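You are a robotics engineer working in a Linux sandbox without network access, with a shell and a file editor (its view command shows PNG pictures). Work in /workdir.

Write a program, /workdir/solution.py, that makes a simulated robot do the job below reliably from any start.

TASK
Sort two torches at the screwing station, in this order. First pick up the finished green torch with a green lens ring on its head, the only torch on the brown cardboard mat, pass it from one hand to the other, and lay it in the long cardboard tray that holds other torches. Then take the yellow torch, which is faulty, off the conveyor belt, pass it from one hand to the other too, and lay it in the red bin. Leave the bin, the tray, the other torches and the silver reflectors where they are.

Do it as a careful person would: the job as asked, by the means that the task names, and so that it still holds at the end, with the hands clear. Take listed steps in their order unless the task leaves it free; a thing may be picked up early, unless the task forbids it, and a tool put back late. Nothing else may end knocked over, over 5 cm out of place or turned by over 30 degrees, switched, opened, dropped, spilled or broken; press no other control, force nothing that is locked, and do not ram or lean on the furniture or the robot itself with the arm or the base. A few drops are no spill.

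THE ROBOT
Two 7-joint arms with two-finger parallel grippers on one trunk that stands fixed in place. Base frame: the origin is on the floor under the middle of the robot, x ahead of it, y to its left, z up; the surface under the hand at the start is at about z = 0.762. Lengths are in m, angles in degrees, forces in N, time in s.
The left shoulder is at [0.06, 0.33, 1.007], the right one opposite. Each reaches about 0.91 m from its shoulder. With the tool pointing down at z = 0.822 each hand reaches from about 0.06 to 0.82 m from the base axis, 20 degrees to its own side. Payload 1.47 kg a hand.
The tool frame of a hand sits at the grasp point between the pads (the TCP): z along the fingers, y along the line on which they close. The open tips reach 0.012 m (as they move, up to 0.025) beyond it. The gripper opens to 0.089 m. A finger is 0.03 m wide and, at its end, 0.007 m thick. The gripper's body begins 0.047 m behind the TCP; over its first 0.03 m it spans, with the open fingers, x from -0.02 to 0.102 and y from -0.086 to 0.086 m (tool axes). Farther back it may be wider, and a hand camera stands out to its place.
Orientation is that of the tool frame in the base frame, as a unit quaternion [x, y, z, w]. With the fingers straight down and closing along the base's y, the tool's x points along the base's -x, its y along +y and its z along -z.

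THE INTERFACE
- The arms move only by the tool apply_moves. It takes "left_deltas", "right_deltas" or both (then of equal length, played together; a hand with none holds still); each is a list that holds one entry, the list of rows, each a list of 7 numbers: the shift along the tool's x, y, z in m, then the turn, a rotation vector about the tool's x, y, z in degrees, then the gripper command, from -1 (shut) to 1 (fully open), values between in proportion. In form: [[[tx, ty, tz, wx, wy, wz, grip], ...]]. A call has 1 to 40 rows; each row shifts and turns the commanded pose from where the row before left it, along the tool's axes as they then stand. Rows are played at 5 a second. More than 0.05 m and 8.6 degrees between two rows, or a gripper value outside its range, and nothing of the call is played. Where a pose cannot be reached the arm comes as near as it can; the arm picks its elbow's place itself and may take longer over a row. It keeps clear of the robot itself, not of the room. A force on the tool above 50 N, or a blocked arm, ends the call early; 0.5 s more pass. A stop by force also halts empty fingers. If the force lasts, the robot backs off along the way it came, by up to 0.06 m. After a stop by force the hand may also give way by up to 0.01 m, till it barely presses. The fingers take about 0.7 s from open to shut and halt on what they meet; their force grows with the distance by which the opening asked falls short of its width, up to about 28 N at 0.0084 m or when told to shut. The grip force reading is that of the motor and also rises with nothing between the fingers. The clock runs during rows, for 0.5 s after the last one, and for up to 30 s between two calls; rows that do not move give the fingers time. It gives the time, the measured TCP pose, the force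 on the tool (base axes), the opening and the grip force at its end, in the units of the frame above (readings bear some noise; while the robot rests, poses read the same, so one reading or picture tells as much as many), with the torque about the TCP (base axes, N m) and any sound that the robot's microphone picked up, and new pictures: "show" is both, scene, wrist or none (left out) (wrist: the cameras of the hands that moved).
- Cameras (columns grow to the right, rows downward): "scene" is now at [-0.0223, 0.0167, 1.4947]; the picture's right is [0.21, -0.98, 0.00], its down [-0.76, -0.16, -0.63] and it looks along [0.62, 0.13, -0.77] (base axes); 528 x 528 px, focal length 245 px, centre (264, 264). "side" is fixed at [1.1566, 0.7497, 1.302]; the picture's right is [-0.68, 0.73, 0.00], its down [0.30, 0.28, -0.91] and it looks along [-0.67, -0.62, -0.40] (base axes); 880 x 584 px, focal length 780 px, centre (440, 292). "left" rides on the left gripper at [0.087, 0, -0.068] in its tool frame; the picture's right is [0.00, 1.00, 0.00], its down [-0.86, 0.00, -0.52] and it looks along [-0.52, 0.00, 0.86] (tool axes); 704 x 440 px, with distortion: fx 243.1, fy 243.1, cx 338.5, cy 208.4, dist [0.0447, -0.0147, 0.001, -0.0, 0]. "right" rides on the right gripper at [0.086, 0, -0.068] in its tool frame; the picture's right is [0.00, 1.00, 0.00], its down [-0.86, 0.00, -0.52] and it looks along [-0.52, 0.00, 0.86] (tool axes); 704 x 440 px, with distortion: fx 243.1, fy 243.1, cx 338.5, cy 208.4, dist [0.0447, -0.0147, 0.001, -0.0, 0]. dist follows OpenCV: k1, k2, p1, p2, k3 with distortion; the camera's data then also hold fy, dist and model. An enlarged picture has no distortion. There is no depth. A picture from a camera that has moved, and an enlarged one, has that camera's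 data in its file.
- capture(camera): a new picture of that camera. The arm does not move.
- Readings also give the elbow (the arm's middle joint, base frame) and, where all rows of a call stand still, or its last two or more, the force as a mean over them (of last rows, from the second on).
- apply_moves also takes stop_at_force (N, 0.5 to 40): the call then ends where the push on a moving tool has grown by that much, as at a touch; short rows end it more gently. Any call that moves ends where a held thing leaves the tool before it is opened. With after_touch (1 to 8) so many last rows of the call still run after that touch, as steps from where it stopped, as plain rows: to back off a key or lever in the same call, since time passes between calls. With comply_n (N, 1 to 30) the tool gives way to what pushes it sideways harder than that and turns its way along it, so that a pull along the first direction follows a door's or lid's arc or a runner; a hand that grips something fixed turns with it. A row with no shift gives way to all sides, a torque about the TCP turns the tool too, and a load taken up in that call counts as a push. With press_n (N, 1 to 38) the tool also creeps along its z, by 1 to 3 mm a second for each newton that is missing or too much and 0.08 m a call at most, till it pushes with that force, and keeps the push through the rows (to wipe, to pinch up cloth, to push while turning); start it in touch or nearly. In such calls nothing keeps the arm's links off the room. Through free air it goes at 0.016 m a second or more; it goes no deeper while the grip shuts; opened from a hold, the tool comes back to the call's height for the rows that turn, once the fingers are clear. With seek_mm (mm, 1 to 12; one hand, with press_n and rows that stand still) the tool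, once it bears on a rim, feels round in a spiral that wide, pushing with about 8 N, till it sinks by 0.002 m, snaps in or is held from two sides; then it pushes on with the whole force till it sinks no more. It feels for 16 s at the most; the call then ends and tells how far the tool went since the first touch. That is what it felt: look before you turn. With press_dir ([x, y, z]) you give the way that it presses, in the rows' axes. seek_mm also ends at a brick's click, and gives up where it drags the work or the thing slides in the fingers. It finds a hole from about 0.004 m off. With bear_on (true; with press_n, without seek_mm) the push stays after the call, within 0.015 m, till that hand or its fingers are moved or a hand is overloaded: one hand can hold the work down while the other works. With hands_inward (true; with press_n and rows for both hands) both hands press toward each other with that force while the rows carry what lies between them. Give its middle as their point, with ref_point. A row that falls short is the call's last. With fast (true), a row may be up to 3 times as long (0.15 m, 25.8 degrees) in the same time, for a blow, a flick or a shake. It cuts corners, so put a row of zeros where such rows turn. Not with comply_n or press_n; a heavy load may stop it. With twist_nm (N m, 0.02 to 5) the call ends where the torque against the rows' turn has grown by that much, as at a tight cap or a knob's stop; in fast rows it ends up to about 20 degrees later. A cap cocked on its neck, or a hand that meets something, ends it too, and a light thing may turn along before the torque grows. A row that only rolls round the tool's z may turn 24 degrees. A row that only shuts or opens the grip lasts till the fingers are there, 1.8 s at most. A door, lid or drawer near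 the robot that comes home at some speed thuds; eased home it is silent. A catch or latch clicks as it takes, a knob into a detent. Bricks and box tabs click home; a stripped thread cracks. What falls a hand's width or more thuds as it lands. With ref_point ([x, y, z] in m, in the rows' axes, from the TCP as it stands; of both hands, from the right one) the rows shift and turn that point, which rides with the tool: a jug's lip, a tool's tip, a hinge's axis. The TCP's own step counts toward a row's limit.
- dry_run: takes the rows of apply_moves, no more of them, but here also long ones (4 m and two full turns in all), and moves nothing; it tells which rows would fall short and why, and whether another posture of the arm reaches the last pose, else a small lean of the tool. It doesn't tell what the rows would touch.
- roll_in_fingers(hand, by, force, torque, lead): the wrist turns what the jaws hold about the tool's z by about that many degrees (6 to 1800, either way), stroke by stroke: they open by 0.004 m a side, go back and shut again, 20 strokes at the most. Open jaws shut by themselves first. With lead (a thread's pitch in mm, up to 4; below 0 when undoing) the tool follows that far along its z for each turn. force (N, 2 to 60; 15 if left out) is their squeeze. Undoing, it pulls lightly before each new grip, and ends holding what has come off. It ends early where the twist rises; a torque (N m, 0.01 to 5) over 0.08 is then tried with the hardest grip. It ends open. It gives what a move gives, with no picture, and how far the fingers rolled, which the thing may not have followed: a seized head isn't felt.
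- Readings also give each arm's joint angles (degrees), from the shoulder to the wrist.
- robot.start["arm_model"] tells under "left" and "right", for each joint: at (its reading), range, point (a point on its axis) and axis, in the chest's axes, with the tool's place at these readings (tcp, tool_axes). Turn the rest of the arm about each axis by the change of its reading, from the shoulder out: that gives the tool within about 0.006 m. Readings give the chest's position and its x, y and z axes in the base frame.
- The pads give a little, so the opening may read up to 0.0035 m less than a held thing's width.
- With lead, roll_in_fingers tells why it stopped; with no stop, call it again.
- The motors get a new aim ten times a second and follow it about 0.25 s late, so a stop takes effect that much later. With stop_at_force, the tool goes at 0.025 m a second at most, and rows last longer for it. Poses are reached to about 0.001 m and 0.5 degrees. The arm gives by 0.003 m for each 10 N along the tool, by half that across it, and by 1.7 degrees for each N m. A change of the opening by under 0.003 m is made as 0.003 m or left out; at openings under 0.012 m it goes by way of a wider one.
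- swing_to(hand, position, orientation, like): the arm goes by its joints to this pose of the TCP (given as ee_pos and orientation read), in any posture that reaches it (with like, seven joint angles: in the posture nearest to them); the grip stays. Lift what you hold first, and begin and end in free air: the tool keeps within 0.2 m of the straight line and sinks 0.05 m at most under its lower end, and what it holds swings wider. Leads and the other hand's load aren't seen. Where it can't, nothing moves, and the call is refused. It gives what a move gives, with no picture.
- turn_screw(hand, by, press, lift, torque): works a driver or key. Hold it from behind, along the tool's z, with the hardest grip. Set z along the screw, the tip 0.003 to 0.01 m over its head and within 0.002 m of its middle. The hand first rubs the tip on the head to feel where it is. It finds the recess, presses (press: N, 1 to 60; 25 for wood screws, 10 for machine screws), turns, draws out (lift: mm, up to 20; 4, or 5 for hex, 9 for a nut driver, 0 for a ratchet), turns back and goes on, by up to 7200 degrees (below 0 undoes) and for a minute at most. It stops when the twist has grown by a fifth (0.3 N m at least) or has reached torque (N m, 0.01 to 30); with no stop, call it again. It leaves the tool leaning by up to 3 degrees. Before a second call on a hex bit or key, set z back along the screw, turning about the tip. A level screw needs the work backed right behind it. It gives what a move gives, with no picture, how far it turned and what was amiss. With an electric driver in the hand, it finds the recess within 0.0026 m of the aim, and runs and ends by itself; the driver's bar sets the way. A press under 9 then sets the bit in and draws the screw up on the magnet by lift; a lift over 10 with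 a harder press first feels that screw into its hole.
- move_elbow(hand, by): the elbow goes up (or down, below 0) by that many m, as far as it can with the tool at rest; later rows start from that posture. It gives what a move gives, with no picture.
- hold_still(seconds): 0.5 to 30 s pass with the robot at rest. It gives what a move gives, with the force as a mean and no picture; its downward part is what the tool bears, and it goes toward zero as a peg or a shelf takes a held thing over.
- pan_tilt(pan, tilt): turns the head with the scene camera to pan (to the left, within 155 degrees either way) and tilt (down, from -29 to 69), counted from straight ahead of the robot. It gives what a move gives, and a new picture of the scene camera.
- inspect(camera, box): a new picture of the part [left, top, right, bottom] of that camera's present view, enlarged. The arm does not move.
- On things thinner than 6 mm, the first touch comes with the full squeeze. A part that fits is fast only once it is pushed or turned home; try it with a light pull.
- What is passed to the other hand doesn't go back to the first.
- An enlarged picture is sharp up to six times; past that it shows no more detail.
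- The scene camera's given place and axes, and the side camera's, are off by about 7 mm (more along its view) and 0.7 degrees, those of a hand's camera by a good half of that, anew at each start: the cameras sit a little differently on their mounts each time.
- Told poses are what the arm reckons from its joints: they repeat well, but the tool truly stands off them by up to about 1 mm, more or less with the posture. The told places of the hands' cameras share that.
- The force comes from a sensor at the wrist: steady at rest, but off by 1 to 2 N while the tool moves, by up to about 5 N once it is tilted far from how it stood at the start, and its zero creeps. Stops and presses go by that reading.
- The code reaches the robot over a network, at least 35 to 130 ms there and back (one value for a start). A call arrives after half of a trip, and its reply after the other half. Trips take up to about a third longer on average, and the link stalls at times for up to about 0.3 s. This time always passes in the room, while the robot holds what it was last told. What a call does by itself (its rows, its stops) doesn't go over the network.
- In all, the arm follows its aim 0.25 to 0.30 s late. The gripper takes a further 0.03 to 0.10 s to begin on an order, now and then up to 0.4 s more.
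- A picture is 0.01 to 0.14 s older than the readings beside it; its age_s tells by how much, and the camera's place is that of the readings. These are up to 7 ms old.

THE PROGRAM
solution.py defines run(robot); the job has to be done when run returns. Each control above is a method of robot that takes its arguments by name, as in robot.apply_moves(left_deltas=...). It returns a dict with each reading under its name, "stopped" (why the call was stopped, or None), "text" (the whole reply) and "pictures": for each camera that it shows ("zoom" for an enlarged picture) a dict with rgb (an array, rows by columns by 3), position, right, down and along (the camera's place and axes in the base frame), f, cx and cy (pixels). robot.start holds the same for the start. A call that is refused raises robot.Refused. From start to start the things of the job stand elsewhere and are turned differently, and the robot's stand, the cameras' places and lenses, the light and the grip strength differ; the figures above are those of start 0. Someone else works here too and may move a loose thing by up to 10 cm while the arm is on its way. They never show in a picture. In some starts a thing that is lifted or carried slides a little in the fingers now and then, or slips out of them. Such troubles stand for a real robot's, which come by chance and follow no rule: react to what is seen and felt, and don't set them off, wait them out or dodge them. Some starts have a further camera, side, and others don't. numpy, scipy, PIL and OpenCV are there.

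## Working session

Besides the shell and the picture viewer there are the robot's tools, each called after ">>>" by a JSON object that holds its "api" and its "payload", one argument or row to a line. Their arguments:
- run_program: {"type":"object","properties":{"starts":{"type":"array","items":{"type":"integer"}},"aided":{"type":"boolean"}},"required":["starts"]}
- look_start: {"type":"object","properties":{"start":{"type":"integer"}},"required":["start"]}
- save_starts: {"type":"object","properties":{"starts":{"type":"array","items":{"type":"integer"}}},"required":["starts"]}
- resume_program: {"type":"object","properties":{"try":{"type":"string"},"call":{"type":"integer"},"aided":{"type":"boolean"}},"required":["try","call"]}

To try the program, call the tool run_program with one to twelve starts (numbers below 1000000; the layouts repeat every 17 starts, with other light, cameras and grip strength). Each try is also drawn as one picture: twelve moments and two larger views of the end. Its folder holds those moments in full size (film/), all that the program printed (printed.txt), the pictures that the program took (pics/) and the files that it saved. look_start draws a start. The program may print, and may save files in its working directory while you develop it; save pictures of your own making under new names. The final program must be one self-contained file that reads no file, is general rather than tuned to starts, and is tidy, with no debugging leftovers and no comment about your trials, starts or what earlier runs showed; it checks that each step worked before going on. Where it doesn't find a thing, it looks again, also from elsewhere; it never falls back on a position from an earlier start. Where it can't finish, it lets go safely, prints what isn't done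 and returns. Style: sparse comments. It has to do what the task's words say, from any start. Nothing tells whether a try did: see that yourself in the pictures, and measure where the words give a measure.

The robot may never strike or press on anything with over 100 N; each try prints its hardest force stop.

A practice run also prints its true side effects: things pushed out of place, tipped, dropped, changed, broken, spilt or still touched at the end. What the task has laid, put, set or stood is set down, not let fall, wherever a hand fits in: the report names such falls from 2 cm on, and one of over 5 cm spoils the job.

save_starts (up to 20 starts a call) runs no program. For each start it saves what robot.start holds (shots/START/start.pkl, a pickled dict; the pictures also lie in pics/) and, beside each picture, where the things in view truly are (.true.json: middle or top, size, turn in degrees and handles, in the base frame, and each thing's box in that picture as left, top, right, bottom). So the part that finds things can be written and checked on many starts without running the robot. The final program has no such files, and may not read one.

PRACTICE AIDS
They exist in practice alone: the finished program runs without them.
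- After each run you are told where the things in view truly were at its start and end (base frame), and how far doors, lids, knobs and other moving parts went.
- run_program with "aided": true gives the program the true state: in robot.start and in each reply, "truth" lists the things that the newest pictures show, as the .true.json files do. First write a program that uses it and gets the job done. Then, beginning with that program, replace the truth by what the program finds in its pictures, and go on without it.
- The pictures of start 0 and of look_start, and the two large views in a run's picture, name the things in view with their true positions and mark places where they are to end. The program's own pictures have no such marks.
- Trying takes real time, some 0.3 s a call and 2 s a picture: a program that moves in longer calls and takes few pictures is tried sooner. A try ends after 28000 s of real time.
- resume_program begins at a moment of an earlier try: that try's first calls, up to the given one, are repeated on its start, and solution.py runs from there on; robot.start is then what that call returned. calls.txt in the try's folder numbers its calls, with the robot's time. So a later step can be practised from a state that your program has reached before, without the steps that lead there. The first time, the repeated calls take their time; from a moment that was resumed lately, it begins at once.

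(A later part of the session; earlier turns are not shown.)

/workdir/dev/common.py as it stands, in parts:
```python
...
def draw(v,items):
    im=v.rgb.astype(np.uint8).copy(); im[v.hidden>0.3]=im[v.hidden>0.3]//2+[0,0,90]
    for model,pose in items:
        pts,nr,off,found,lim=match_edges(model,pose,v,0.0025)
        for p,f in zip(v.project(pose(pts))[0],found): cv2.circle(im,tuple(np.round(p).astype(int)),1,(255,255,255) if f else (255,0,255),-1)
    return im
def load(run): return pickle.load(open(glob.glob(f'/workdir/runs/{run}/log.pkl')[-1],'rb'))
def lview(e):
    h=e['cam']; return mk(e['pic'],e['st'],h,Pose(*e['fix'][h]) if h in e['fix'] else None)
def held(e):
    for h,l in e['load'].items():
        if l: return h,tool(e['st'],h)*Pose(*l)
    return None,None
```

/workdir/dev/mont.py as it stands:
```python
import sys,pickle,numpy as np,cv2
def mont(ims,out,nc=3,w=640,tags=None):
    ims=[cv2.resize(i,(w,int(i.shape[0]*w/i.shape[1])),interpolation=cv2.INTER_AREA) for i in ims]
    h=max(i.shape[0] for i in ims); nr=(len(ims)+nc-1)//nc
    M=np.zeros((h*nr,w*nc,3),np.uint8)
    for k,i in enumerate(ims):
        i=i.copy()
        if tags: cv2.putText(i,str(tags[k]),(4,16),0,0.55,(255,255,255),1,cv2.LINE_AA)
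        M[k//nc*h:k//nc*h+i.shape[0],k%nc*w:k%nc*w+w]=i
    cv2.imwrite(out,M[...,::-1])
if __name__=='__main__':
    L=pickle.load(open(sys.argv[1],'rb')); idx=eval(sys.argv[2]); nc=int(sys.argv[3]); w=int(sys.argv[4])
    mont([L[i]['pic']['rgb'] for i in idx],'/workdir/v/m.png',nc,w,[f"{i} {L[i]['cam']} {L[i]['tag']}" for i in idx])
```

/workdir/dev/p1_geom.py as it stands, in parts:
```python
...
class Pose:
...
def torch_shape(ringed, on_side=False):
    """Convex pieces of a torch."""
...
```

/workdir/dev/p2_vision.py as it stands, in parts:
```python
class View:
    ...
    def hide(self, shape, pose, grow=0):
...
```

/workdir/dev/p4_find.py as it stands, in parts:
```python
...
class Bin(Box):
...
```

>>> {"api": "run_program", "payload": {
  "starts": [2,5,1,4,7,10],
  "aided": true
}}

```text
start 2: the program ran to its end; ended at 189 s after 127 calls; force stops 0; side effects: none; picture: runs/012_start2/film.png
truly, at the start (base frame, m): green-ringed torch middle [0.424, -0.085, 0.785], turned -90.0 degrees; cardboard tray top [0.398, 0.199, 0.766], turned -89.0 degrees; unscrewed torch middle [0.777, 0.006, 0.781], turned -83.0 degrees; red reject bin top [0.428, -0.224, 0.765], turned 113.0 degrees; reject bin middle [0.428, -0.224, 0.792], turned 113.0 degrees; reflector middle [0.488, 0.25, 0.796], turned 17.0 degrees; cardboard tray middle [0.398, 0.199, 0.795], turned -89.0 degrees; screwed torch middle [0.386, 0.252, 0.787], turned 92.0 degrees; reflector middle [0.488, 0.289, 0.8], turned -32.0 degrees; fitted reflector middle [0.491, -0.085, 0.788], turned -90.0 degrees; lens ring middle [0.504, -0.085, 0.793], turned -90.0 degrees; screwed torch middle [0.409, 0.316, 0.787], turned 92.0 degrees; reflector middle [0.56,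 0.204, 0.773], turned 50.0 degrees; reflector middle [0.488, 0.371, 0.823], turned -15.0 degrees; screwed torch middle [0.391, 0.366, 0.787], turned -89.0 degrees; screwdriver bit middle [0.343, -0.365, 0.781], turned to -0.0 degrees (shut 0.0, open 360.0)
truly, at the end (base frame, m): green-ringed torch middle [0.4, 0.115, 0.789], turned 92.0 degrees; cardboard tray top [0.398, 0.203, 0.766], turned -89.0 degrees; unscrewed torch middle [0.429, -0.223, 0.789], turned 113.0 degrees; red reject bin top [0.428, -0.224, 0.765], turned 113.0 degrees; torch switch middle [0.449, -0.214, 0.809], slid to -0.0 (shut 0.0, open 0.005); torch plug slider middle [0.371, -0.247, 0.795], slid to 0.0 (shut 0.0, open 0.016); green-ringed torch switch middle [0.422, 0.115, 0.81], slid to -0.0 (shut 0.0, open 0.005); reflector middle [0.487, 0.253, 0.795], turned 20.0 degrees; screwed torch middle [0.386, 0.256, 0.787], turned 92.0 degrees; reject bin middle [0.428, -0.224, 0.792], turned 113.0 degrees; reflector middle [0.488, 0.293, 0.799], turned -35.0 degrees; cardboard tray middle [0.398, 0.204, 0.795], turned -89.0 degrees; lens ring middle [0.481, 0.117, 0.796], turned 92.0 degrees; fitted reflector middle [0.467, 0.118, 0.792], turned 81.0 degrees; reflector middle [0.487, 0.375, 0.822], turned -22.0 degrees; screwed torch middle [0.409, 0.32, 0.787], turned 92.0 degrees
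truly, parts that move: screwdriver bit turns from 0 (shut) to 360 (open) degrees: -0 at the start, -0 to -0 on the way, -0 at the end; feeder power switch turns from -12 (shut) to 12 (open) degrees: 12 at the start, 12 to 12 on the way, 12 at the end; green-ringed torch plug slider slides from 0 (shut) to 16 (open) mm: 0 at the start, 0 to 0 on the way, 0 at the end; green-ringed torch switch slides from 0 (shut) to 5 (open) mm: -0 at the start, -0 to -0 on the way, -0 at the end; screwdriver lever turns from 0 (shut) to 4 (open) degrees: -0 at the start, -0 to -0 on the way, -0 at the end; direction switch slides from 0 (shut) to 6 (open) mm: 0 at the start, 0 to 0 on the way, 0 at the end; torch plug slider slides from 0 (shut) to 16 (open) mm: 0 at the start, 0 to 0 on the way, 0 at the end; torch switch slides from 0 (shut) to 5 (open) mm: -0 at the start, -0 to -0 on the way, -0 at the end
  FAULT drop green ('hand_over', 'go') right [ 0.378 -0.085  0.951]
The green torch slipped out of the right hand; looking for it.
    find green torch True [ 0.444 -0.031  0.79 ] yaw 2 err [0. 1. 4.] -1.1 share 0.99 85
  TRUTH moved cardboard tray [0.397, 0.199, 0.795] -89.0 [0.398, 0.203, 0.795] -89.0
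    draw_clear
  FAULT drop yellow ('hand_over', 'go') left [0.728 0.001 0.95 ]
The yellow torch slipped out of the left hand; looking for it.
scenario 2 unused [] calls 127 pics 44 t 189.2

start 5: the program ran to its end; ended at 190 s after 137 calls; force stops 0; side effects: belt torch was dropped, not set down; finished torch was dropped, not set down; picture: runs/012_start5/film.png
truly, at the start (base frame, m): green-ringed torch middle [0.474, -0.035, 0.785], turned -90.0 degrees; cardboard tray top [0.448, 0.249, 0.766], turned -89.0 degrees; unscrewed torch middle [0.827, 0.056, 0.781], turned -83.0 degrees; red reject bin top [0.412, -0.2, 0.765], turned 91.0 degrees; cardboard tray middle [0.448, 0.249, 0.795], turned -89.0 degrees; screwed torch middle [0.436, 0.302, 0.787], turned 92.0 degrees; reflector middle [0.538, 0.3, 0.796], turned 17.0 degrees; reflector middle [0.538, 0.339, 0.8], turned -32.0 degrees; screwed torch middle [0.459, 0.366, 0.787], turned 92.0 degrees; reflector middle [0.61, 0.254, 0.773], turned 50.0 degrees; reject bin middle [0.412, -0.2, 0.792], turned 91.0 degrees; reflector middle [0.538, 0.421, 0.823], turned -15.0 degrees; screwed torch middle [0.442, 0.416, 0.787], turned -89.0 degrees; fitted reflector middle [0.541, -0.035, 0.788], turned -90.0 degrees; lens ring middle [0.554, -0.035, 0.793], turned -90.0 degrees; screwdriver bit middle [0.393, -0.315, 0.781], turned to -0.0 degrees (shut 0.0, open 360.0)
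truly, at the end (base frame, m): green-ringed torch middle [0.453, 0.162, 0.789], turned 90.0 degrees; cardboard tray top [0.448, 0.249, 0.766], turned -88.0 degrees; unscrewed torch middle [0.414, -0.2, 0.789], turned -89.0 degrees; red reject bin top [0.412, -0.2, 0.765], turned 91.0 degrees; green-ringed torch switch middle [0.475, 0.162, 0.81], slid to -0.0 (shut 0.0, open 0.005); green-ringed torch plug slider middle [0.39, 0.162, 0.795], slid to 0.0 (shut 0.0, open 0.016); reject bin middle [0.412, -0.2, 0.792], turned 91.0 degrees; cardboard tray middle [0.448, 0.25, 0.795], turned -88.0 degrees; screwed torch middle [0.436, 0.302, 0.787], turned 92.0 degrees; fitted reflector middle [0.52, 0.163, 0.791], turned 84.0 degrees; lens ring middle [0.534, 0.162, 0.796], turned 90.0 degrees; screwdriver bit middle [0.393, -0.315, 0.781], turned to -0.0 degrees (shut 0.0, open 360.0); reflector middle [0.537, 0.299, 0.795], turned 20.0 degrees; reflector middle [0.538, 0.339, 0.798], turned -35.0 degrees; screw middle [0.569, -0.38, 0.84], turned -133.0 degrees; screwed torch middle [0.459, 0.366, 0.787], turned 92.0 degrees
truly, parts that move: screwdriver bit turns from 0 (shut) to 360 (open) degrees: -0 at the start, -0 to -0 on the way, -0 at the end; feeder power switch turns from -12 (shut) to 12 (open) degrees: 12 at the start, 12 to 12 on the way, 12 at the end; green-ringed torch plug slider slides from 0 (shut) to 16 (open) mm: 0 at the start, 0 to 0 on the way, 0 at the end; green-ringed torch switch slides from 0 (shut) to 5 (open) mm: 0 at the start, 0 to 0 on the way, -0 at the end; screwdriver lever turns from 0 (shut) to 4 (open) degrees: -0 at the start, -0 to -0 on the way, -0 at the end; torch plug slider slides from 0 (shut) to 16 (open) mm: 0 at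 the start, 0 to 0 on the way, 0 at the end; torch switch slides from 0 (shut) to 5 (open) mm: 0 at the start, 0 to 0 on the way, 0 at the end
  FAULT drop green ('hover', 'travel') left [ 0.529 -0.015  0.989]
The green torch slipped out of the left hand; looking for it.
    draw_clear
  FAULT drop yellow ('hover', 'travel') right [ 0.523 -0.074  0.989]
The yellow torch slipped out of the right hand; looking for it.
    find yellow torch True [ 0.456 -0.016  0.79 ] yaw 30 err [-0. -1.  5.] 1.1 share 0.93 92
    draw_clear
    find yellow torch True [ 0.467 -0.032  0.785] yaw 29 err [1. 2. 0.] -0.1 share 1.00 87
scenario 5 unused [] calls 137 pics 46 t 189.6

start 1: the program ran to its end; ended at 167 s after 113 calls; force stops 0; side effects: reflector was pushed out of place; picture: runs/012_start1/film.png
truly, at the start (base frame, m): green-ringed torch middle [0.424, -0.085, 0.785], turned -90.0 degrees; cardboard tray top [0.379, 0.275, 0.765], turned 97.0 degrees; unscrewed torch middle [0.777, 0.006, 0.781], turned -83.0 degrees; red reject bin top [0.397, -0.236, 0.765], turned -86.0 degrees; reflector middle [0.613, -0.258, 0.771], turned -68.0 degrees; feeder power switch middle [0.571, -0.457, 0.904], turned to 12.0 degrees (shut -12.0, open 12.0); screwed torch middle [0.402, 0.11, 0.787], turned 97.0 degrees; reflector middle [0.307, 0.095, 0.822], turned 169.0 degrees; screwed torch middle [0.379, 0.158, 0.787], turned -83.0 degrees; screw feeder middle [0.508, -0.408, 0.832], turned -94.0 degrees; screw middle [0.433, -0.401, 0.849], turned -94.0 degrees; screw middle [0.428, -0.401, 0.849], turned -94.0 degrees; screwed torch middle [0.396, 0.224, 0.787], turned -83.0 degrees; lens ring middle [0.504, -0.085, 0.793], turned -90.0 degrees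; screw middle [0.522, -0.441, 0.84], turned -118.0 degrees; fitted reflector middle [0.491, -0.085, 0.788], turned -90.0 degrees
truly, at the end (base frame, m): green-ringed torch middle [0.37, 0.361, 0.787], turned 98.0 degrees; cardboard tray top [0.379, 0.275, 0.765], turned 97.0 degrees; unscrewed torch middle [0.397, -0.235, 0.789], turned -86.0 degrees; red reject bin top [0.397, -0.236, 0.765], turned -86.0 degrees; screwed torch middle [0.396, 0.224, 0.787], turned -83.0 degrees; reject bin middle [0.397, -0.236, 0.792], turned -86.0 degrees; screwed torch middle [0.379, 0.158, 0.787], turned -83.0 degrees; torch switch middle [0.422, -0.234, 0.772], slid to -0.0 (shut 0.0, open 0.005); cardboard tray middle [0.379, 0.275, 0.794], turned 97.0 degrees; reflector middle [0.307, 0.095, 0.822], turned 169.0 degrees; reflector middle [0.295, 0.218, 0.794], turned -152.0 degrees; reflector middle [0.299, 0.178, 0.797], turned 147.0 degrees; screwed torch middle [0.402, 0.11, 0.787], turned 97.0 degrees; torch plug slider middle [0.336, -0.239, 0.772], slid to 0.0 (shut 0.0, open 0.016); lens ring middle [0.449, 0.372, 0.795], turned 98.0 degrees; fitted reflector middle [0.436, 0.371, 0.79], turned 93.0 degrees
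truly, parts that move: feeder power switch turns from -12 (shut) to 12 (open) degrees: 12 at the start, 12 to 12 on the way, 12 at the end; screwdriver bit turns from 0 (shut) to 360 (open) degrees: -0 at the start, -0 to -0 on the way, -0 at the end; green-ringed torch plug slider slides from 0 (shut) to 16 (open) mm: 0 at the start, 0 to 0 on the way, 0 at the end; green-ringed torch switch slides from 0 (shut) to 5 (open) mm: 0 at the start, 0 to 0 on the way, -0 at the end; screwdriver lever turns from 0 (shut) to 4 (open) degrees: -0 at the start, -0 to -0 on the way, -0 at the end; torch switch slides from 0 (shut) to 5 (open) mm: 0 at the start, 0 to 0 on the way, -0 at the end; torch plug slider slides from 0 (shut) to 16 (open) mm: 0 at the start, 0 to 0 on the way, 0 at the end
  FAULT drop green ('hand_over', 'go') right [ 0.377 -0.085  0.951]
The green torch slipped out of the right hand; looking for it.
  FAULT drop yellow ('hand_over', 'go') left [0.727 0.    0.95 ]
The yellow torch slipped out of the left hand; looking for it.
    find yellow torch True [ 0.704 -0.083  0.788] yaw 4 err [-0.  1.  7.] 0.4 share 1.00 86
scenario 1 unused [] calls 113 pics 42 t 167.2

start 4: the program ran to its end; ended at 237 s after 174 calls; force stops 0; side effects: reflector was pushed out of place; picture: runs/012_start4/film.png
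truly, at the start (base frame, m): green-ringed torch middle [0.474, -0.035, 0.785], turned -90.0 degrees; cardboard tray top [0.448, 0.249, 0.766], turned -89.0 degrees; unscrewed torch middle [0.827, 0.056, 0.781], turned -83.0 degrees; red reject bin top [0.412, -0.15, 0.765], turned 94.0 degrees; reject bin middle [0.412, -0.15, 0.792], turned 94.0 degrees; screwdriver bit middle [0.393, -0.315, 0.781], turned to -0.0 degrees (shut 0.0, open 360.0); cardboard tray middle [0.448, 0.249, 0.795], turned -89.0 degrees; fitted reflector middle [0.541, -0.035, 0.788], turned -90.0 degrees; lens ring middle [0.554, -0.035, 0.793], turned -90.0 degrees; screw feeder middle [0.558, -0.358, 0.832], turned -94.0 degrees; screwed torch middle [0.436, 0.302, 0.787], turned 92.0 degrees; feeder power switch middle [0.621, -0.407, 0.904], turned to 12.0 degrees (shut -12.0, open 12.0); reflector middle [0.538, 0.3, 0.796], turned 17.0 degrees; screwed torch middle [0.459, 0.366, 0.787], turned 92.0 degrees; reflector middle [0.663, -0.208, 0.771], turned -68.0 degrees; reflector middle [0.538, 0.339, 0.8], turned -32.0 degrees
truly, at the end (base frame, m): green-ringed torch middle [0.448, 0.171, 0.789], turned -90.0 degrees; cardboard tray top [0.447, 0.26, 0.766], turned -88.0 degrees; unscrewed torch middle [0.413, -0.151, 0.789], turned 94.0 degrees; red reject bin top [0.412, -0.151, 0.765], turned 94.0 degrees; torch switch middle [0.435, -0.149, 0.809], slid to -0.0 (shut 0.0, open 0.005); torch plug slider middle [0.35, -0.155, 0.795], slid to 0.0 (shut 0.0, open 0.016); cardboard tray middle [0.447, 0.261, 0.795], turned -88.0 degrees; screwed torch middle [0.435, 0.313, 0.787], turned 92.0 degrees; reject bin middle [0.412, -0.151, 0.792], turned 94.0 degrees; fitted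 reflector middle [0.515, 0.17, 0.791], turned -84.0 degrees; lens ring middle [0.528, 0.171, 0.796], turned -90.0 degrees; screwdriver bit middle [0.393, -0.315, 0.781], turned to -0.0 degrees (shut 0.0, open 360.0); reflector middle [0.535, 0.286, 0.778], turned -7.0 degrees; screw middle [0.569, -0.38, 0.84], turned -133.0 degrees; screw feeder middle [0.558, -0.358, 0.832], turned -94.0 degrees; feeder power switch middle [0.621, -0.407, 0.904], turned to 12.0 degrees (shut -12.0, open 12.0)
truly, parts that move: screwdriver bit turns from 0 (shut) to 360 (open) degrees: -0 at the start, -0 to -0 on the way, -0 at the end; feeder power switch turns from -12 (shut) to 12 (open) degrees: 12 at the start, 12 to 12 on the way, 12 at the end; screwdriver lever turns from 0 (shut) to 4 (open) degrees: -0 at the start, -0 to -0 on the way, -0 at the end; green-ringed torch plug slider slides from 0 (shut) to 16 (open) mm: 0 at the start, 0 to 0 on the way, 0 at the end; green-ringed torch switch slides from 0 (shut) to 5 (open) mm: 0 at the start, 0 to 0 on the way, -0 at the end; direction switch slides from 0 (shut) to 6 (open) mm: 0 at the start, 0 to 0 on the way, 0 at the end; torch switch slides from 0 (shut) to 5 (open) mm: -0 at the start, -0 to -0 on the way, -0 at the end; torch plug slider slides from 0 (shut) to 16 (open) mm: 0 at the start, 0 to 0 on the way, 0 at the end
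  FAULT drop green ('hover', 'travel') left [ 0.525 -0.015  0.99 ]
The green torch slipped out of the left hand; looking for it.
    find green torch True [ 0.496 -0.049  0.788] yaw -8 err [ 0. -0.  3.] 0.1 share 1.00 89
  FAULT drop yellow ('hand_over', 'go') left [0.777 0.051 0.95 ]
The yellow torch slipped out of the left hand; looking for it.
    find yellow torch True [0.612 0.007 0.79 ] yaw 2 err [ 1. -1.  7.] 0.1 share 1.00 80
    set_down
  TRUTH moved cardboard tray [0.448, 0.249, 0.795] -88.0 [0.447, 0.259, 0.795] -88.0
    draw_clear
scenario 4 unused [] calls 174 pics 64 t 236.7

start 7: the program ran to its end; ended at 180 s after 134 calls; force stops 0; side effects: none; picture: runs/012_start7/film.png
truly, at the start (base frame, m): green-ringed torch middle [0.424, -0.035, 0.785], turned -90.0 degrees; cardboard tray top [0.392, 0.386, 0.765], turned -88.0 degrees; unscrewed torch middle [0.777, 0.056, 0.781], turned -83.0 degrees; red reject bin top [0.44, -0.185, 0.765], turned -90.0 degrees; reflector middle [0.56, 0.254, 0.773], turned 50.0 degrees; reject bin middle [0.44, -0.185, 0.792], turned -90.0 degrees; lens ring middle [0.504, -0.035, 0.793], turned -90.0 degrees; fitted reflector middle [0.491, -0.035, 0.788], turned -90.0 degrees; cardboard tray middle [0.392, 0.386, 0.794], turned -88.0 degrees; reflector middle [0.481, 0.433, 0.793], turned 22.0 degrees; screw feeder middle [0.508, -0.358, 0.832], turned -94.0 degrees; screwdriver bit middle [0.343, -0.315, 0.781], turned to -0.0 degrees (shut 0.0, open 360.0); feeder power switch middle [0.571, -0.407, 0.904], turned to 12.0 degrees (shut -12.0, open 12.0); screwed torch middle [0.38, 0.438, 0.787], turned 92.0 degrees; reflector middle [0.482, 0.471, 0.789], turned -61.0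 degrees; reflector middle [0.613, -0.208, 0.771], turned -68.0 degrees
truly, at the end (base frame, m): green-ringed torch middle [0.395, 0.298, 0.787], turned 92.0 degrees; cardboard tray top [0.392, 0.386, 0.765], turned -88.0 degrees; unscrewed torch middle [0.44, -0.185, 0.789], turned 90.0 degrees; red reject bin top [0.44, -0.185, 0.765], turned -90.0 degrees; torch switch middle [0.462, -0.185, 0.809], slid to 0.0 (shut 0.0, open 0.005); green-ringed torch switch middle [0.417, 0.299, 0.808], slid to -0.0 (shut 0.0, open 0.005); torch plug slider middle [0.377, -0.186, 0.795], slid to 0.0 (shut 0.0, open 0.016); reject bin middle [0.44, -0.185, 0.792], turned -90.0 degrees; lens ring middle [0.476, 0.3, 0.795], turned 92.0 degrees; fitted reflector middle [0.462, 0.301, 0.79], turned 87.0 degrees; feeder power switch middle [0.571, -0.407, 0.904], turned to 12.0 degrees (shut -12.0, open 12.0); screw middle [0.512, -0.388, 0.84], turned 61.0 degrees; screw middle [0.519, -0.38, 0.84], turned -133.0 degrees; green-ringed torch plug slider middle [0.332, 0.296, 0.793], slid to 0.0 (shut 0.0, open 0.016); screw feeder middle [0.508, -0.358, 0.832], turned -94.0 degrees; screw middle [0.51, -0.397, 0.84], turned 169.0 degrees
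truly, parts that move: screwdriver bit turns from 0 (shut) to 360 (open) degrees: -0 at the start, -0 to -0 on the way, -0 at the end; feeder power switch turns from -12 (shut) to 12 (open) degrees: 12 at the start, 12 to 12 on the way, 12 at the end; screwdriver lever turns from 0 (shut) to 4 (open) degrees: -0 at the start, -0 to -0 on the way, -0 at the end; green-ringed torch plug slider slides from 0 (shut) to 16 (open) mm: 0 at the start, 0 to 0 on the way, 0 at the end; green-ringed torch switch slides from 0 (shut) to 5 (open) mm: 0 at the start, 0 to 0 on the way, -0 at the end; torch plug slider slides from 0 (shut) to 16 (open) mm: -0 at the start, -0 to -0 on the way, 0 at the end; torch switch slides from 0 (shut) to 5 (open) mm: 0 at the start, 0 to 0 on the way, 0 at the end
scenario 7 unused [] calls 134 pics 61 t 180.0

start 10: the program ran to its end; ended at 150 s after 111 calls; force stops 0; side effects: belt torch was dropped, not set down; unscrewed torch was let fall 14 cm into its place; picture: runs/012_start10/film.png
truly, at the start (base frame, m): green-ringed torch middle [0.424, -0.035, 0.785], turned -90.0 degrees; cardboard tray top [0.398, 0.249, 0.766], turned -89.0 degrees; unscrewed torch middle [0.777, 0.056, 0.781], turned -83.0 degrees; red reject bin top [0.449, -0.163, 0.765], turned 99.0 degrees; reject bin middle [0.449, -0.163, 0.792], turned 99.0 degrees; screw feeder middle [0.508, -0.358, 0.832], turned -94.0 degrees; feeder power switch middle [0.571, -0.407, 0.904], turned to 12.0 degrees (shut -12.0, open 12.0); screwdriver bit middle [0.343, -0.315, 0.781], turned to -0.0 degrees (shut 0.0, open 360.0); reflector middle [0.613, -0.208, 0.771], turned -68.0 degrees; lens ring middle [0.504, -0.035, 0.793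], turned -90.0 degrees; fitted reflector middle [0.491, -0.035, 0.788], turned -90.0 degrees; cardboard tray middle [0.398, 0.249, 0.795], turned -89.0 degrees; reflector middle [0.488, 0.3, 0.796], turned 17.0 degrees; screwed torch middle [0.386, 0.302, 0.787], turned 92.0 degrees; screwdriver lever middle [0.364, -0.446, 0.799], turned to -0.0 degrees (shut 0.0, open 4.0); reflector middle [0.488, 0.339, 0.8], turned -32.0 degrees
truly, at the end (base frame, m): green-ringed torch middle [0.399, 0.159, 0.789], turned 90.0 degrees; cardboard tray top [0.398, 0.249, 0.766], turned -89.0 degrees; unscrewed torch middle [0.451, -0.164, 0.789], turned 99.0 degrees; red reject bin top [0.45, -0.165, 0.765], turned 98.0 degrees; green-ringed torch switch middle [0.421, 0.159, 0.81], slid to -0.0 (shut 0.0, open 0.005); torch switch middle [0.473, -0.161, 0.809], slid to -0.0 (shut 0.0, open 0.005); torch plug slider middle [0.389, -0.174, 0.795], slid to 0.0 (shut 0.0, open 0.016); lens ring middle [0.48, 0.159, 0.796], turned 90.0 degrees; fitted reflector middle [0.466, 0.161, 0.792], turned 87.0 degrees; reflector middle [0.488, 0.3, 0.797], turned 17.0 degrees; cardboard tray middle [0.398, 0.249, 0.795], turned -89.0 degrees; green-ringed torch plug slider middle [0.336, 0.158, 0.795], slid to 0.0 (shut 0.0, open 0.016); screwed torch middle [0.386, 0.302, 0.787], turned 92.0 degrees; reject bin middle [0.45, -0.165, 0.792], turned 98.0 degrees; feeder power switch middle [0.571, -0.407, 0.904], turned to 12.0 degrees (shut -12.0, open 12.0); screw middle [0.519, -0.38, 0.84], turned -133.0 degrees
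truly, parts that move: feeder power switch turns from -12 (shut) to 12 (open) degrees: 12 at the start, 12 to 12 on the way, 12 at the end; screwdriver bit turns from 0 (shut) to 360 (open) degrees: -0 at the start, -0 to -0 on the way, -0 at the end; screwdriver lever turns from 0 (shut) to 4 (open) degrees: -0 at the start, -0 to -0 on the way, -0 at the end; green-ringed torch plug slider slides from 0 (shut) to 16 (open) mm: 0 at the start, 0 to 0 on the way, 0 at the end; green-ringed torch switch slides from 0 (shut) to 5 (open) mm: -0 at the start, -0 to -0 on the way, -0 at the end; torch plug slider slides from 0 (shut) to 16 (open) mm: 0 at the start, 0 to 0 on the way, 0 at the end; torch switch slides from 0 (shut) to 5 (open) mm: 0 at the start, 0 to 0 on the way, -0 at the end
  FAULT drop green ('hover', 'travel') left [ 0.491 -0.014  0.988]
The green torch slipped out of the left hand; looking for it.
  FAULT drop yellow ('hover', 'travel') right [ 0.494 -0.07   0.991]
The yellow torch slipped out of the right hand; looking for it.
scenario 10 unused [] calls 111 pics 41 t 149.8
```

View /workdir/runs/012_start10/film.png

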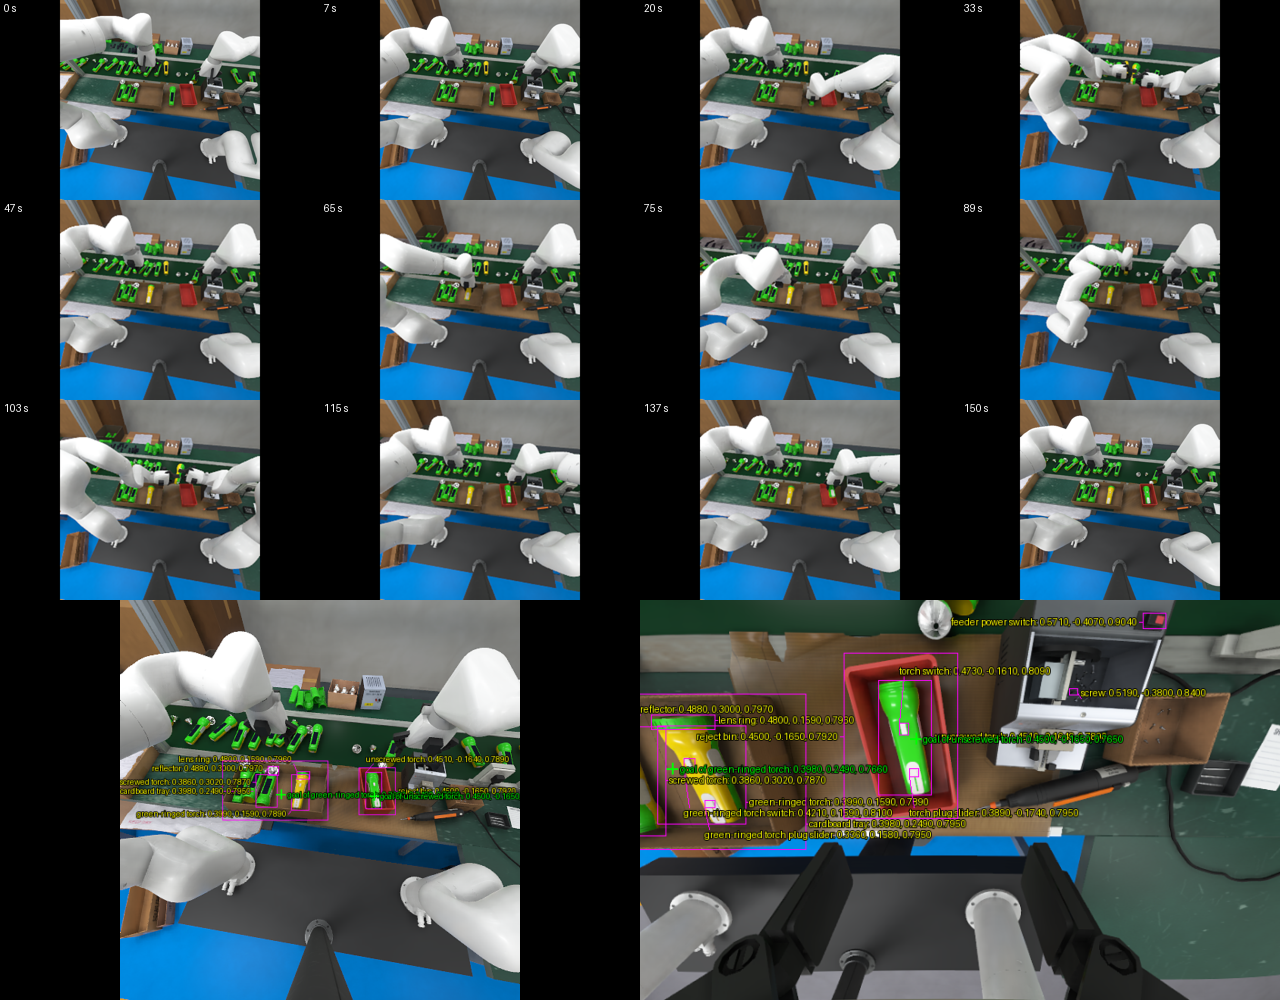

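```bash
cd /workdir; ls runs/012_start10; grep -n "FAULT drop yellow" -A42 runs/012_start10/log.txt | cut -c1-170
```

```text
calls.txt
film
film.png
log.pkl
log.txt
pics
printed.txt
solution.py
118:  FAULT drop yellow ('hover', 'travel') right [ 0.494 -0.07   0.991]
119-#82 t=113.4 1 r [ 0.455 -0.161  0.951] [ 37 -10 -13 132  -5  54  18] w 0.0668 F [0.2, 0.0, 0.0] 
120-#83 t=114.8 1 r [ 0.455 -0.161  0.951] [ 37 -10 -13 132  -5  54  18] w 0.0 F [0.3, -0.1, -0.1] 
121-#84 t=116.4 hold_still l [0.42  0.219 1.058] [ -5 -31  19 132   8  66  10] w 0.0696 F [-0.1, 0.2, 0.2] 
122-#84 t=116.4 hold_still r [ 0.455 -0.161  0.951] [ 37 -10 -13 132  -5  54  18] w 0.0 F [0.2, 0.0, -0.1] 
123-#85 t=118.5 6 l [0.42 0.22 1.06] [ -5 -31  19 132   8  66  10] w 0.0696 F [-0.2, -0.1, 0.0] 
124-#85 t=118.5 6 r [ 0.419 -0.219  1.06 ] [ 34 -30 -11 132 -12  67  27] w 0.0 F [0.3, 0.0, 0.2] 
125-#86 t=119.7 move_elbow l [0.42 0.22 1.06] [ 16 -29   2 132  -3  66  19] w 0.0696 F [-0.1, -0.1, -0.2] 
126-#86 t=119.7 move_elbow r [ 0.419 -0.219  1.06 ] [ 34 -30 -12 132 -12  67  27] w 0.0 F [0.1, 0.0, 0.0] 
127-#87 t=120.6 move_elbow l [0.42 0.22 1.06] [ 16 -29   3 132  -3  66  19] w 0.0696 F [0.0, -0.2, -0.2] 
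128-#87 t=120.6 move_elbow r [ 0.419 -0.219  1.06 ] [ 34 -30 -12 132 -12  67  27] w 0.0 F [0.1, 0.0, 0.0] 
129-#88 t=122.6 4 r [ 0.387 -0.161  1.03 ] [ 34 -36  -1 145 -15  54  41] w 0.0889 F [0.2, -0.2, 0.1] 
130-#89 pic 33 right sort/look_over
131-    follow yellow torch True [ 0.464 -0.173  0.788] yaw 5 err [ 1.  1. -1.] -0.5 share 1.00 88
132-    follow tray True [0.399 0.247 0.762] yaw 1 err [ 1. -2.] 0.4 share 0.51 119
133-    find tray True [0.404 0.107 0.762] yaw 3 err [   6. -142.] 1.6 share 0.48 166
134-    follow red bin True [ 0.45  -0.163  0.762] yaw -171 err [1. 0.] -0.2 share 1.00 136
135-#90 t=125.5 6 r [ 0.473 -0.172  0.872] [ 35   2 -14 131   1  47  15] w 0.0539 F [0.2, 0.3, 0.0] 
136-#91 pic 34 right still_there
137-    still_there [ 0.453 -0.174  0.783] yaw 5 err [-10.  -0.  -6.] -0.5
138-#92 t=126.5 1 r [ 0.46  -0.173  0.856] [ 35   2 -14 135   1  43  15] w 0.0539 F [0.1, 0.0, -0.1] 
139-#93 t=129.7 12 r [ 0.461 -0.173  0.801] [ 34   9 -13 137   4  34  13] w 0.0539 F [0.2, 0.1, 0.0] stopped in row 12 (right hand): the force on the tool changed by as m
140-#94 t=130.8 hold_still l [0.42 0.22 1.06] [ 16 -29   3 132  -3  66  19] w 0.0696 F [-0.3, 0.0, 0.1] 
141-#94 t=130.8 hold_still r [ 0.461 -0.174  0.801] [ 34   9 -13 137   4  34  13] w 0.0539 F [0.3, 0.1, 0.1] 
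142-#95 pic 35 right still_there
143-    still_there [ 0.456 -0.176  0.786] yaw 5 err [-8. -0. -3.] 0.0
144-#96 t=132.5 1 r [ 0.46  -0.175  0.802] [ 34   9 -13 137   4  34  13] w 0.0427 F [0.1, -0.4, 0.7] 
145-#97 t=134.4 6 r [ 0.46  -0.174  0.95 ] [ 34  -7 -12 127  -2  60  17] w 0.0427 F [0.2, 0.1, -1.1] 
146-#98 t=135.3 1 r [ 0.457 -0.163  0.956] [ 35  -6 -11 125  -2  61  16] w 0.0427 F [0.2, -0.1, -1.2] 
147-#99 pic 36 right hover/measure_hold
148-    hold right [-3.416 15.212 -5.583  1.   ] [ 0.46  -0.162  0.941] yaw 9 err [-0. -0. -1.] -0.2
149-#100 pic 37 right lay/hover
150-    follow red bin True [ 0.45  -0.165  0.762] yaw -172 err [ 0. -0.] 0.5 share 1.00 51
151-#101 t=136.6 2 r [ 0.448 -0.166  0.914] [ 34  -5 -11 132  -1  54  16] w 0.0427 F [-0.2, 0.1, -1.5] 
152-#102 pic 38 right hover/measure_hold
153-    hold right [-2.678 15.282 -5.432  1.   ] [ 0.45  -0.166  0.899] yaw 8 err [-1.  0. -1.] -0.7
154-#103 pic 39 right lay/hover
155-    follow red bin True [ 0.45  -0.165  0.762] yaw -172 err [-0. -0.] 0.2 share 1.00 94
156-#104 t=137.7 1 r [ 0.447 -0.165  0.882] [ 34  -2 -11 134   0  49  15] w 0.0427 F [0.1, 0.0, -1.1] 
157-#105 t=141.9 23 r [ 0.448 -0.166  0.803] [ 33   8 -10 138   3  35  13] w 0.0427 F [-0.2, -0.5, -0.2] stopped in row 18 (right hand): the force on the tool changed by 
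158-#106 t=143.1 hold_still l [0.42 0.22 1.06] [ 16 -29   3 132  -3  66  19] w 0.0696 F [0.1, -0.1, -0.1] 
159-#106 t=143.1 hold_still r [ 0.448 -0.165  0.803] [ 33   8 -10 138   3  35  13] w 0.0427 F [-0.2, -0.2, -0.9] 
160-#107 t=144.2 1 r [ 0.448 -0.165  0.803] [ 33   8 -10 138   3  35  13] w 0.0549 F [0.0, -0.2, -0.1] 
```

```bash
cd /workdir; grep -n "FAULT drop yellow" -A200 runs/012_start4/log.txt | grep -v "hold_still\|move_elbow" | cut -c1-140 | head -90; cd dev; python3 - <<'E'
from common import *
L=load('012_start4')
print([(i,e['tag'][-14:]) for i,e in enumerate(L) if i>28])
E
```

```text
112:  FAULT drop yellow ('hand_over', 'go') left [0.777 0.051 0.95 ]
113-#76 t=101.3 1 l [0.625 0.008 0.97 ] [30 31  2 77 -6 66 36] w 0.0668 F [-0.4, -0.2, 0.0] 
114-#77 t=102.6 1 l [0.625 0.008 0.97 ] [30 31  2 77 -6 66 36] w 0.0 F [-0.6, -0.4, 0.0] 
117-#79 t=106.9 10 l [0.42 0.22 1.06] [ 22 -29  -2 132  -6  66  22] w 0.0 F [-0.4, -0.4, 0.4] 
118-#79 t=106.9 10 r [ 0.42 -0.22  1.06] [  8 -30   9 132   1  66  16] w 0.0704 F [-0.2, 0.0, 0.0] 
123-#82 t=112.2 10 l [0.608 0.01  1.031] [ 27  17   8  91 -18  54  43] w 0.0888 F [-0.6, -0.2, 0.1] 
124-#83 pic 30 left sort/look_over
125-    follow yellow torch False [0.668 0.01  0.785] yaw 2 err [57.  2.  2.] -0.0 share 0.33 84
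126-    find yellow torch True [0.612 0.007 0.79 ] yaw 2 err [ 1. -1.  7.] 0.1 share 1.00 80
127-    follow tray True [0.444 0.24  0.762] yaw -0 err [-4. -9.] -1.3 share 0.48 141
128-    find tray False [0.444 0.24  0.762] yaw -0 err [-4. -9.] -1.3 share 0.48 141
129-    follow red bin True [ 0.413 -0.155  0.762] yaw 2 err [ 1. -4.] -1.8 share 0.91 43
130-#84 t=116.4 7 l [0.583 0.008 0.87 ] [24 34 10 87 -6 60 38] w 0.06 F [-0.2, -0.1, 0.5] 
131-#85 pic 31 left still_there
132-    still_there [0.611 0.008 0.785] yaw 2 err [-0.  0.  2.] 0.2
133-#86 t=117.5 1 l [0.58  0.006 0.855] [24 34 10 90 -6 57 38] w 0.06 F [-0.6, -0.1, -0.4] 
134-#87 t=120.2 12 l [0.58  0.007 0.81 ] [25 38  9 90 -7 52 38] w 0.06 F [-0.6, -0.1, 0.1] stopped in row 11 (left hand): the force on the t
137-#89 t=123.4 6 l [0.581 0.008 0.95 ] [24 29 10 80 -5 71 37] w 0.06 F [-0.7, 0.0, -0.5] 
138-#90 t=125.4 5 l [0.55  0.008 1.03 ] [ 29   8   9 103 -18  53  47] w 0.0888 F [0.0, -0.1, -0.1] 
139-#91 pic 32 left sort/look_over
140-    follow yellow torch True [0.611 0.007 0.786] yaw 2 err [-0. -1.  3.] 0.2 share 1.00 86
141-    follow tray True [0.45  0.24  0.762] yaw 2 err [ 2. -9.] 1.0 share 0.60 167
142-    follow red bin True [ 0.411 -0.153  0.762] yaw 4 err [-1. -2.] 0.2 share 0.80 83
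143-#92 t=128.3 7 l [0.628 0.007 0.87 ] [24 42  8 74 -6 65 35] w 0.06 F [-0.5, 0.0, 0.3] 
144-#93 pic 33 left still_there
145-    still_there [0.61  0.008 0.783] yaw 2 err [-1.  0.  0.] 0.2
146-#94 t=129.3 1 l [0.624 0.01  0.856] [24 42  8 76 -6 62 35] w 0.06 F [-0.6, -0.4, -0.1] 
147-#95 t=132.4 12 l [0.623 0.008 0.797] [24 46  8 79 -6 56 36] w 0.06 F [-0.8, -0.1, -0.2] 
148-#96 pic 34 left still_there
149-    still_there [0.61  0.008 0.782] yaw 2 err [-1.  0. -1.] 0.2
150-#97 t=134.1 1 l [0.623 0.008 0.797] [24 46  8 79 -6 56 36] w 0.0432 F [-0.7, 0.0, 0.0] 
151-#98 t=136.1 7 l [0.624 0.008 0.95 ] [24 38  8 66 -5 76 35] w 0.0432 F [-0.7, 0.3, -1.7] 
152-#99 t=140.6 19 l [ 0.473 -0.035  0.99 ] [  8  14  10 129 103  77 -55] w 0.0432 F [-1.0, -1.0, -0.8] 
153-#99 t=140.6 19 r [ 0.513 -0.216  0.99 ] [  8  22 -29 120  82 110 -53] w 0.0704 F [-0.1, 0.4, -0.1] 
154-#100 pic 35 left hand_over/measure_hold
155-#101 pic 36 right hand_over/measure_hold
156-    hold left [14.393 16.409 -2.133  1.   ] [ 0.459 -0.051  0.99 ] yaw 2 err [-2. -2.  0.] 47.0
157-#102 t=142.5 5 r [ 0.428 -0.119  0.99 ] [ 17   6 -24 140  84  97 -56] w 0.0704 F [0.2, 0.6, 0.0] 
158-#103 pic 37 left hand_over/measure_hold
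159-#104 pic 38 right hand_over/measure_hold
160-    hold left [14.227 15.919 -2.087  1.   ] [ 0.459 -0.051  0.99 ] yaw 2 err [-2. -2. -0.] 41.9
161-#105 t=145.7 12 r [ 0.425 -0.065  0.991] [ 21   5 -18 142  92  91 -56] w 0.0704 F [-0.3, 0.3, -0.1] 
162-#106 t=147.5 1 r [ 0.427 -0.065  0.99 ] [ 21   6 -18 141  92  91 -56] w 0.0416 F [0.0, 0.3, 0.2] 
163-#107 t=148.5 1 l [ 0.473 -0.035  0.991] [  8  14  10 129 103  77 -54] w 0.07 F [-1.2, -0.9, 0.0] 
164-#108 t=152.2 15 l [0.42  0.221 1.06 ] [-11 -33  24 133  12  66   7] w 0.07 F [-0.5, -0.6, -0.4] 
165-#109 t=155.6 14 r [ 0.378 -0.156  0.947] [ 13 -24  16 144   5  55  20] w 0.0416 F [-0.3, 0.0, -0.1] 
166-#110 pic 39 right hover/measure_hold
167-    hold right [-34.327  15.452  -1.026   1.   ] [ 0.413 -0.154  0.935] yaw 4 err [ 0. -1. -1.] -0.6
168-#111 pic 40 right lay/hover
169-    follow red bin False [ 0.411 -0.153  0.762] yaw 4 err [-1. -2.] 0.2 share 0.00 0
170-#112 t=157.7 6 r [ 0.42 -0.22  1.06] [  8 -30   9 132   1  66  16] w 0.0416 F [0.0, -0.1, -1.2] 
171-#113 pic 41 scene lay/hover/locate
172-    find red bin True [ 0.436 -0.159  0.762] yaw 5 err [24. -8.] 0.6 share 1.00 45
173-#114 t=160.2 6 r [ 0.399 -0.162  0.95 ] [ 12 -20  14 140   4  56  18] w 0.0416 F [0.3, -0.3, -1.9] 
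174-#115 pic 42 right hover/measure_hold
175-    hold right [-34.613  15.18   -1.323   1.   ] [ 0.435 -0.159  0.938] yaw 5 err [ 1. -0. -1.] -0.2
176-#116 pic 43 right lay/hover
177-    follow red bin False [ 0.436 -0.159  0.762] yaw 5 err [24. -8.] 0.6 share 0.00 0
178-#117 t=162.2 6 r [ 0.42  -0.22   1.061] [  8 -30   9 132   1  66  16] w 0.0416 F [-0.2, 0.2, -1.6] 
179-#118 pic 44 scene lay/hover/locate
180-    find red bin True [ 0.436 -0.159  0.762] yaw 5 err [24. -8.] 0.5 share 1.00 45
181-#119 t=164.7 6 r [ 0.401 -0.162  0.95 ] [ 12 -19  14 139   4  56  18] w 0.0416 F [-0.1, 0.1, -1.4] 
182-#120 pic 45 right hover/measure_hold
183-    hold right [-34.316  14.615  -1.073   1.   ] [ 0.436 -0.159  0.938] yaw 4 err [ 0. -1. -1.] -0.6
184-#121 pic 46 right lay/hover
185-    follow red bin False [ 0.436 -0.159  0.762] yaw 5 err [24. -8.] 0.5 share 0.00 0
186-#122 t=166.8 6 r [ 0.419 -0.22   1.06 ] [  8 -30   9 132   1  66  16] w 0.0416 F [-0.2, 0.2, -1.5] 
187-#123 pic 47 scene lay/hover/locate
188-    find red bin True [ 0.436 -0.159  0.762] yaw 4 err [24. -8.] 0.4 share 1.00 45
189-#124 t=169.2 6 r [ 0.401 -0.162  0.949] [ 12 -19  15 140   4  56  19] w 0.0416 F [-0.1, 0.0, -1.1] 
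190-#125 pic 48 right hover/measure_hold
191-    hold right [-34.285  14.715  -1.107   1.   ] [ 0.436 -0.159  0.937] yaw 4 err [ 0. -1. -1.] -0.6
192-#126 pic 49 right lay/hover
193-    follow red bin False [ 0.436 -0.159  0.762] yaw 4 err [24. -8.] 0.4 share 0.00 0
194-#127 t=171.3 6 r [ 0.419 -0.221  1.061] [  8 -30   9 132   1  66  16] w 0.0416 F [0.0, 0.0, -1.5] 
195-#128 pic 50 scene lay/hover/locate
196-    find red bin True [ 0.436 -0.159  0.762] yaw 5 err [24. -8.] 0.6 share 1.00 45
197-#129 t=173.8 6 r [ 0.401 -0.161  0.949] [ 12 -19  14 140   4  55  18] w 0.0416 F [-0.2, -0.2, -1.3] 
198-#130 pic 51 right hover/measure_hold
199-    hold right [-34.221  14.783  -1.156   1.   ] [ 0.436 -0.158  0.937] yaw 4 err [ 0. -0. -0.] -0.5
200-#131 pic 52 right lay/hover
201-    follow red bin False [ 0.436 -0.159  0.762] yaw 5 err [24. -8.] 0.6 share 0.00 33
202-#132 t=175.9 6 r [ 0.42  -0.22   1.061] [  8 -30   9 132   1  66  16] w 0.0416 F [0.0, 0.0, -1.5] 
203-#133 pic 53 scene lay/hover/locate
204-    find red bin True [ 0.436 -0.159  0.762] yaw 5 err [24. -8.] 0.6 share 1.00 45
205-#134 t=179.1 9 r [ 0.438 -0.034  0.9  ] [ 14   5  26 124  -6  48  43] w 0.0416 F [-0.1, 0.0, -1.2] 
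206-#135 t=184.4 28 r [ 0.438 -0.036  0.796] [ 16  17  22 128 -16  34  51] w 0.0416 F [-0.2, -0.1, -1.1] stopped in row 24 (right hand): the
209-#137 t=186.5 1 r [ 0.439 -0.036  0.796] [ 16  17  22 128 -16  34  50] w 0.054 F [-0.1, 0.1, -0.4] 
210-#138 t=188.6 7 r [ 0.439 -0.037  0.95 ] [ 14   1  25 120  -3  57  40] w 0.054 F [-0.1, 0.0, -0.6] 
211-    set_down
[(29, 'still_there'), (30, 'sort/look_over'), (31, 'still_there'), (32, 'sort/look_over'), (33, 'still_there'), (34, 'still_there'), (35, 'r/measure_hold'), (36, 'r/measure_hold'), (37, 'r/measure_hold'), (38, 'r/measure_hold'), (39, 'r/measure_hold'), (40, 'lay/hover'), (41, 'y/hover/locate'), (42, 'r/measure_hold'), (43, 'lay/hover'), (44, 'y/hover/locate'), (45, 'r/measure_hold'), (46, 'lay/hover'), (47, 'y/hover/locate'), (48, 'r/measure_hold'), (49, 'lay/hover'), (50, 'y/hover/locate'), (51, 'r/measure_hold'), (52, 'lay/hover'), (53, 'y/hover/locate'), (54, 'sort/look_over'), (55, 'still_there'), (56, 'sort/look_over'), (57, 'still_there'), (58, 'still_there'), (59, 'r/measure_hold'), (60, 'lay/hover'), (61, 'r/measure_hold'), (62, 'lay/hover'), (63, 'sort/look_over')]
```

```bash
cd /workdir/dev; python3 - <<'E'
from common import *
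L=load('012_start4'); ims=[]
for i in (30,31,34,40,52,60):
    e=L[i]; v=lview(e); h,p=held(e)
    if p is not None: v.hide(torch_shape(False),p,8)
    ims.append(draw(v,[(Bin(),Pose(*e['poses']['red bin']))]))
mont(ims,'/workdir/v/m.png',3,520)
E
```

```text
(no output)
```

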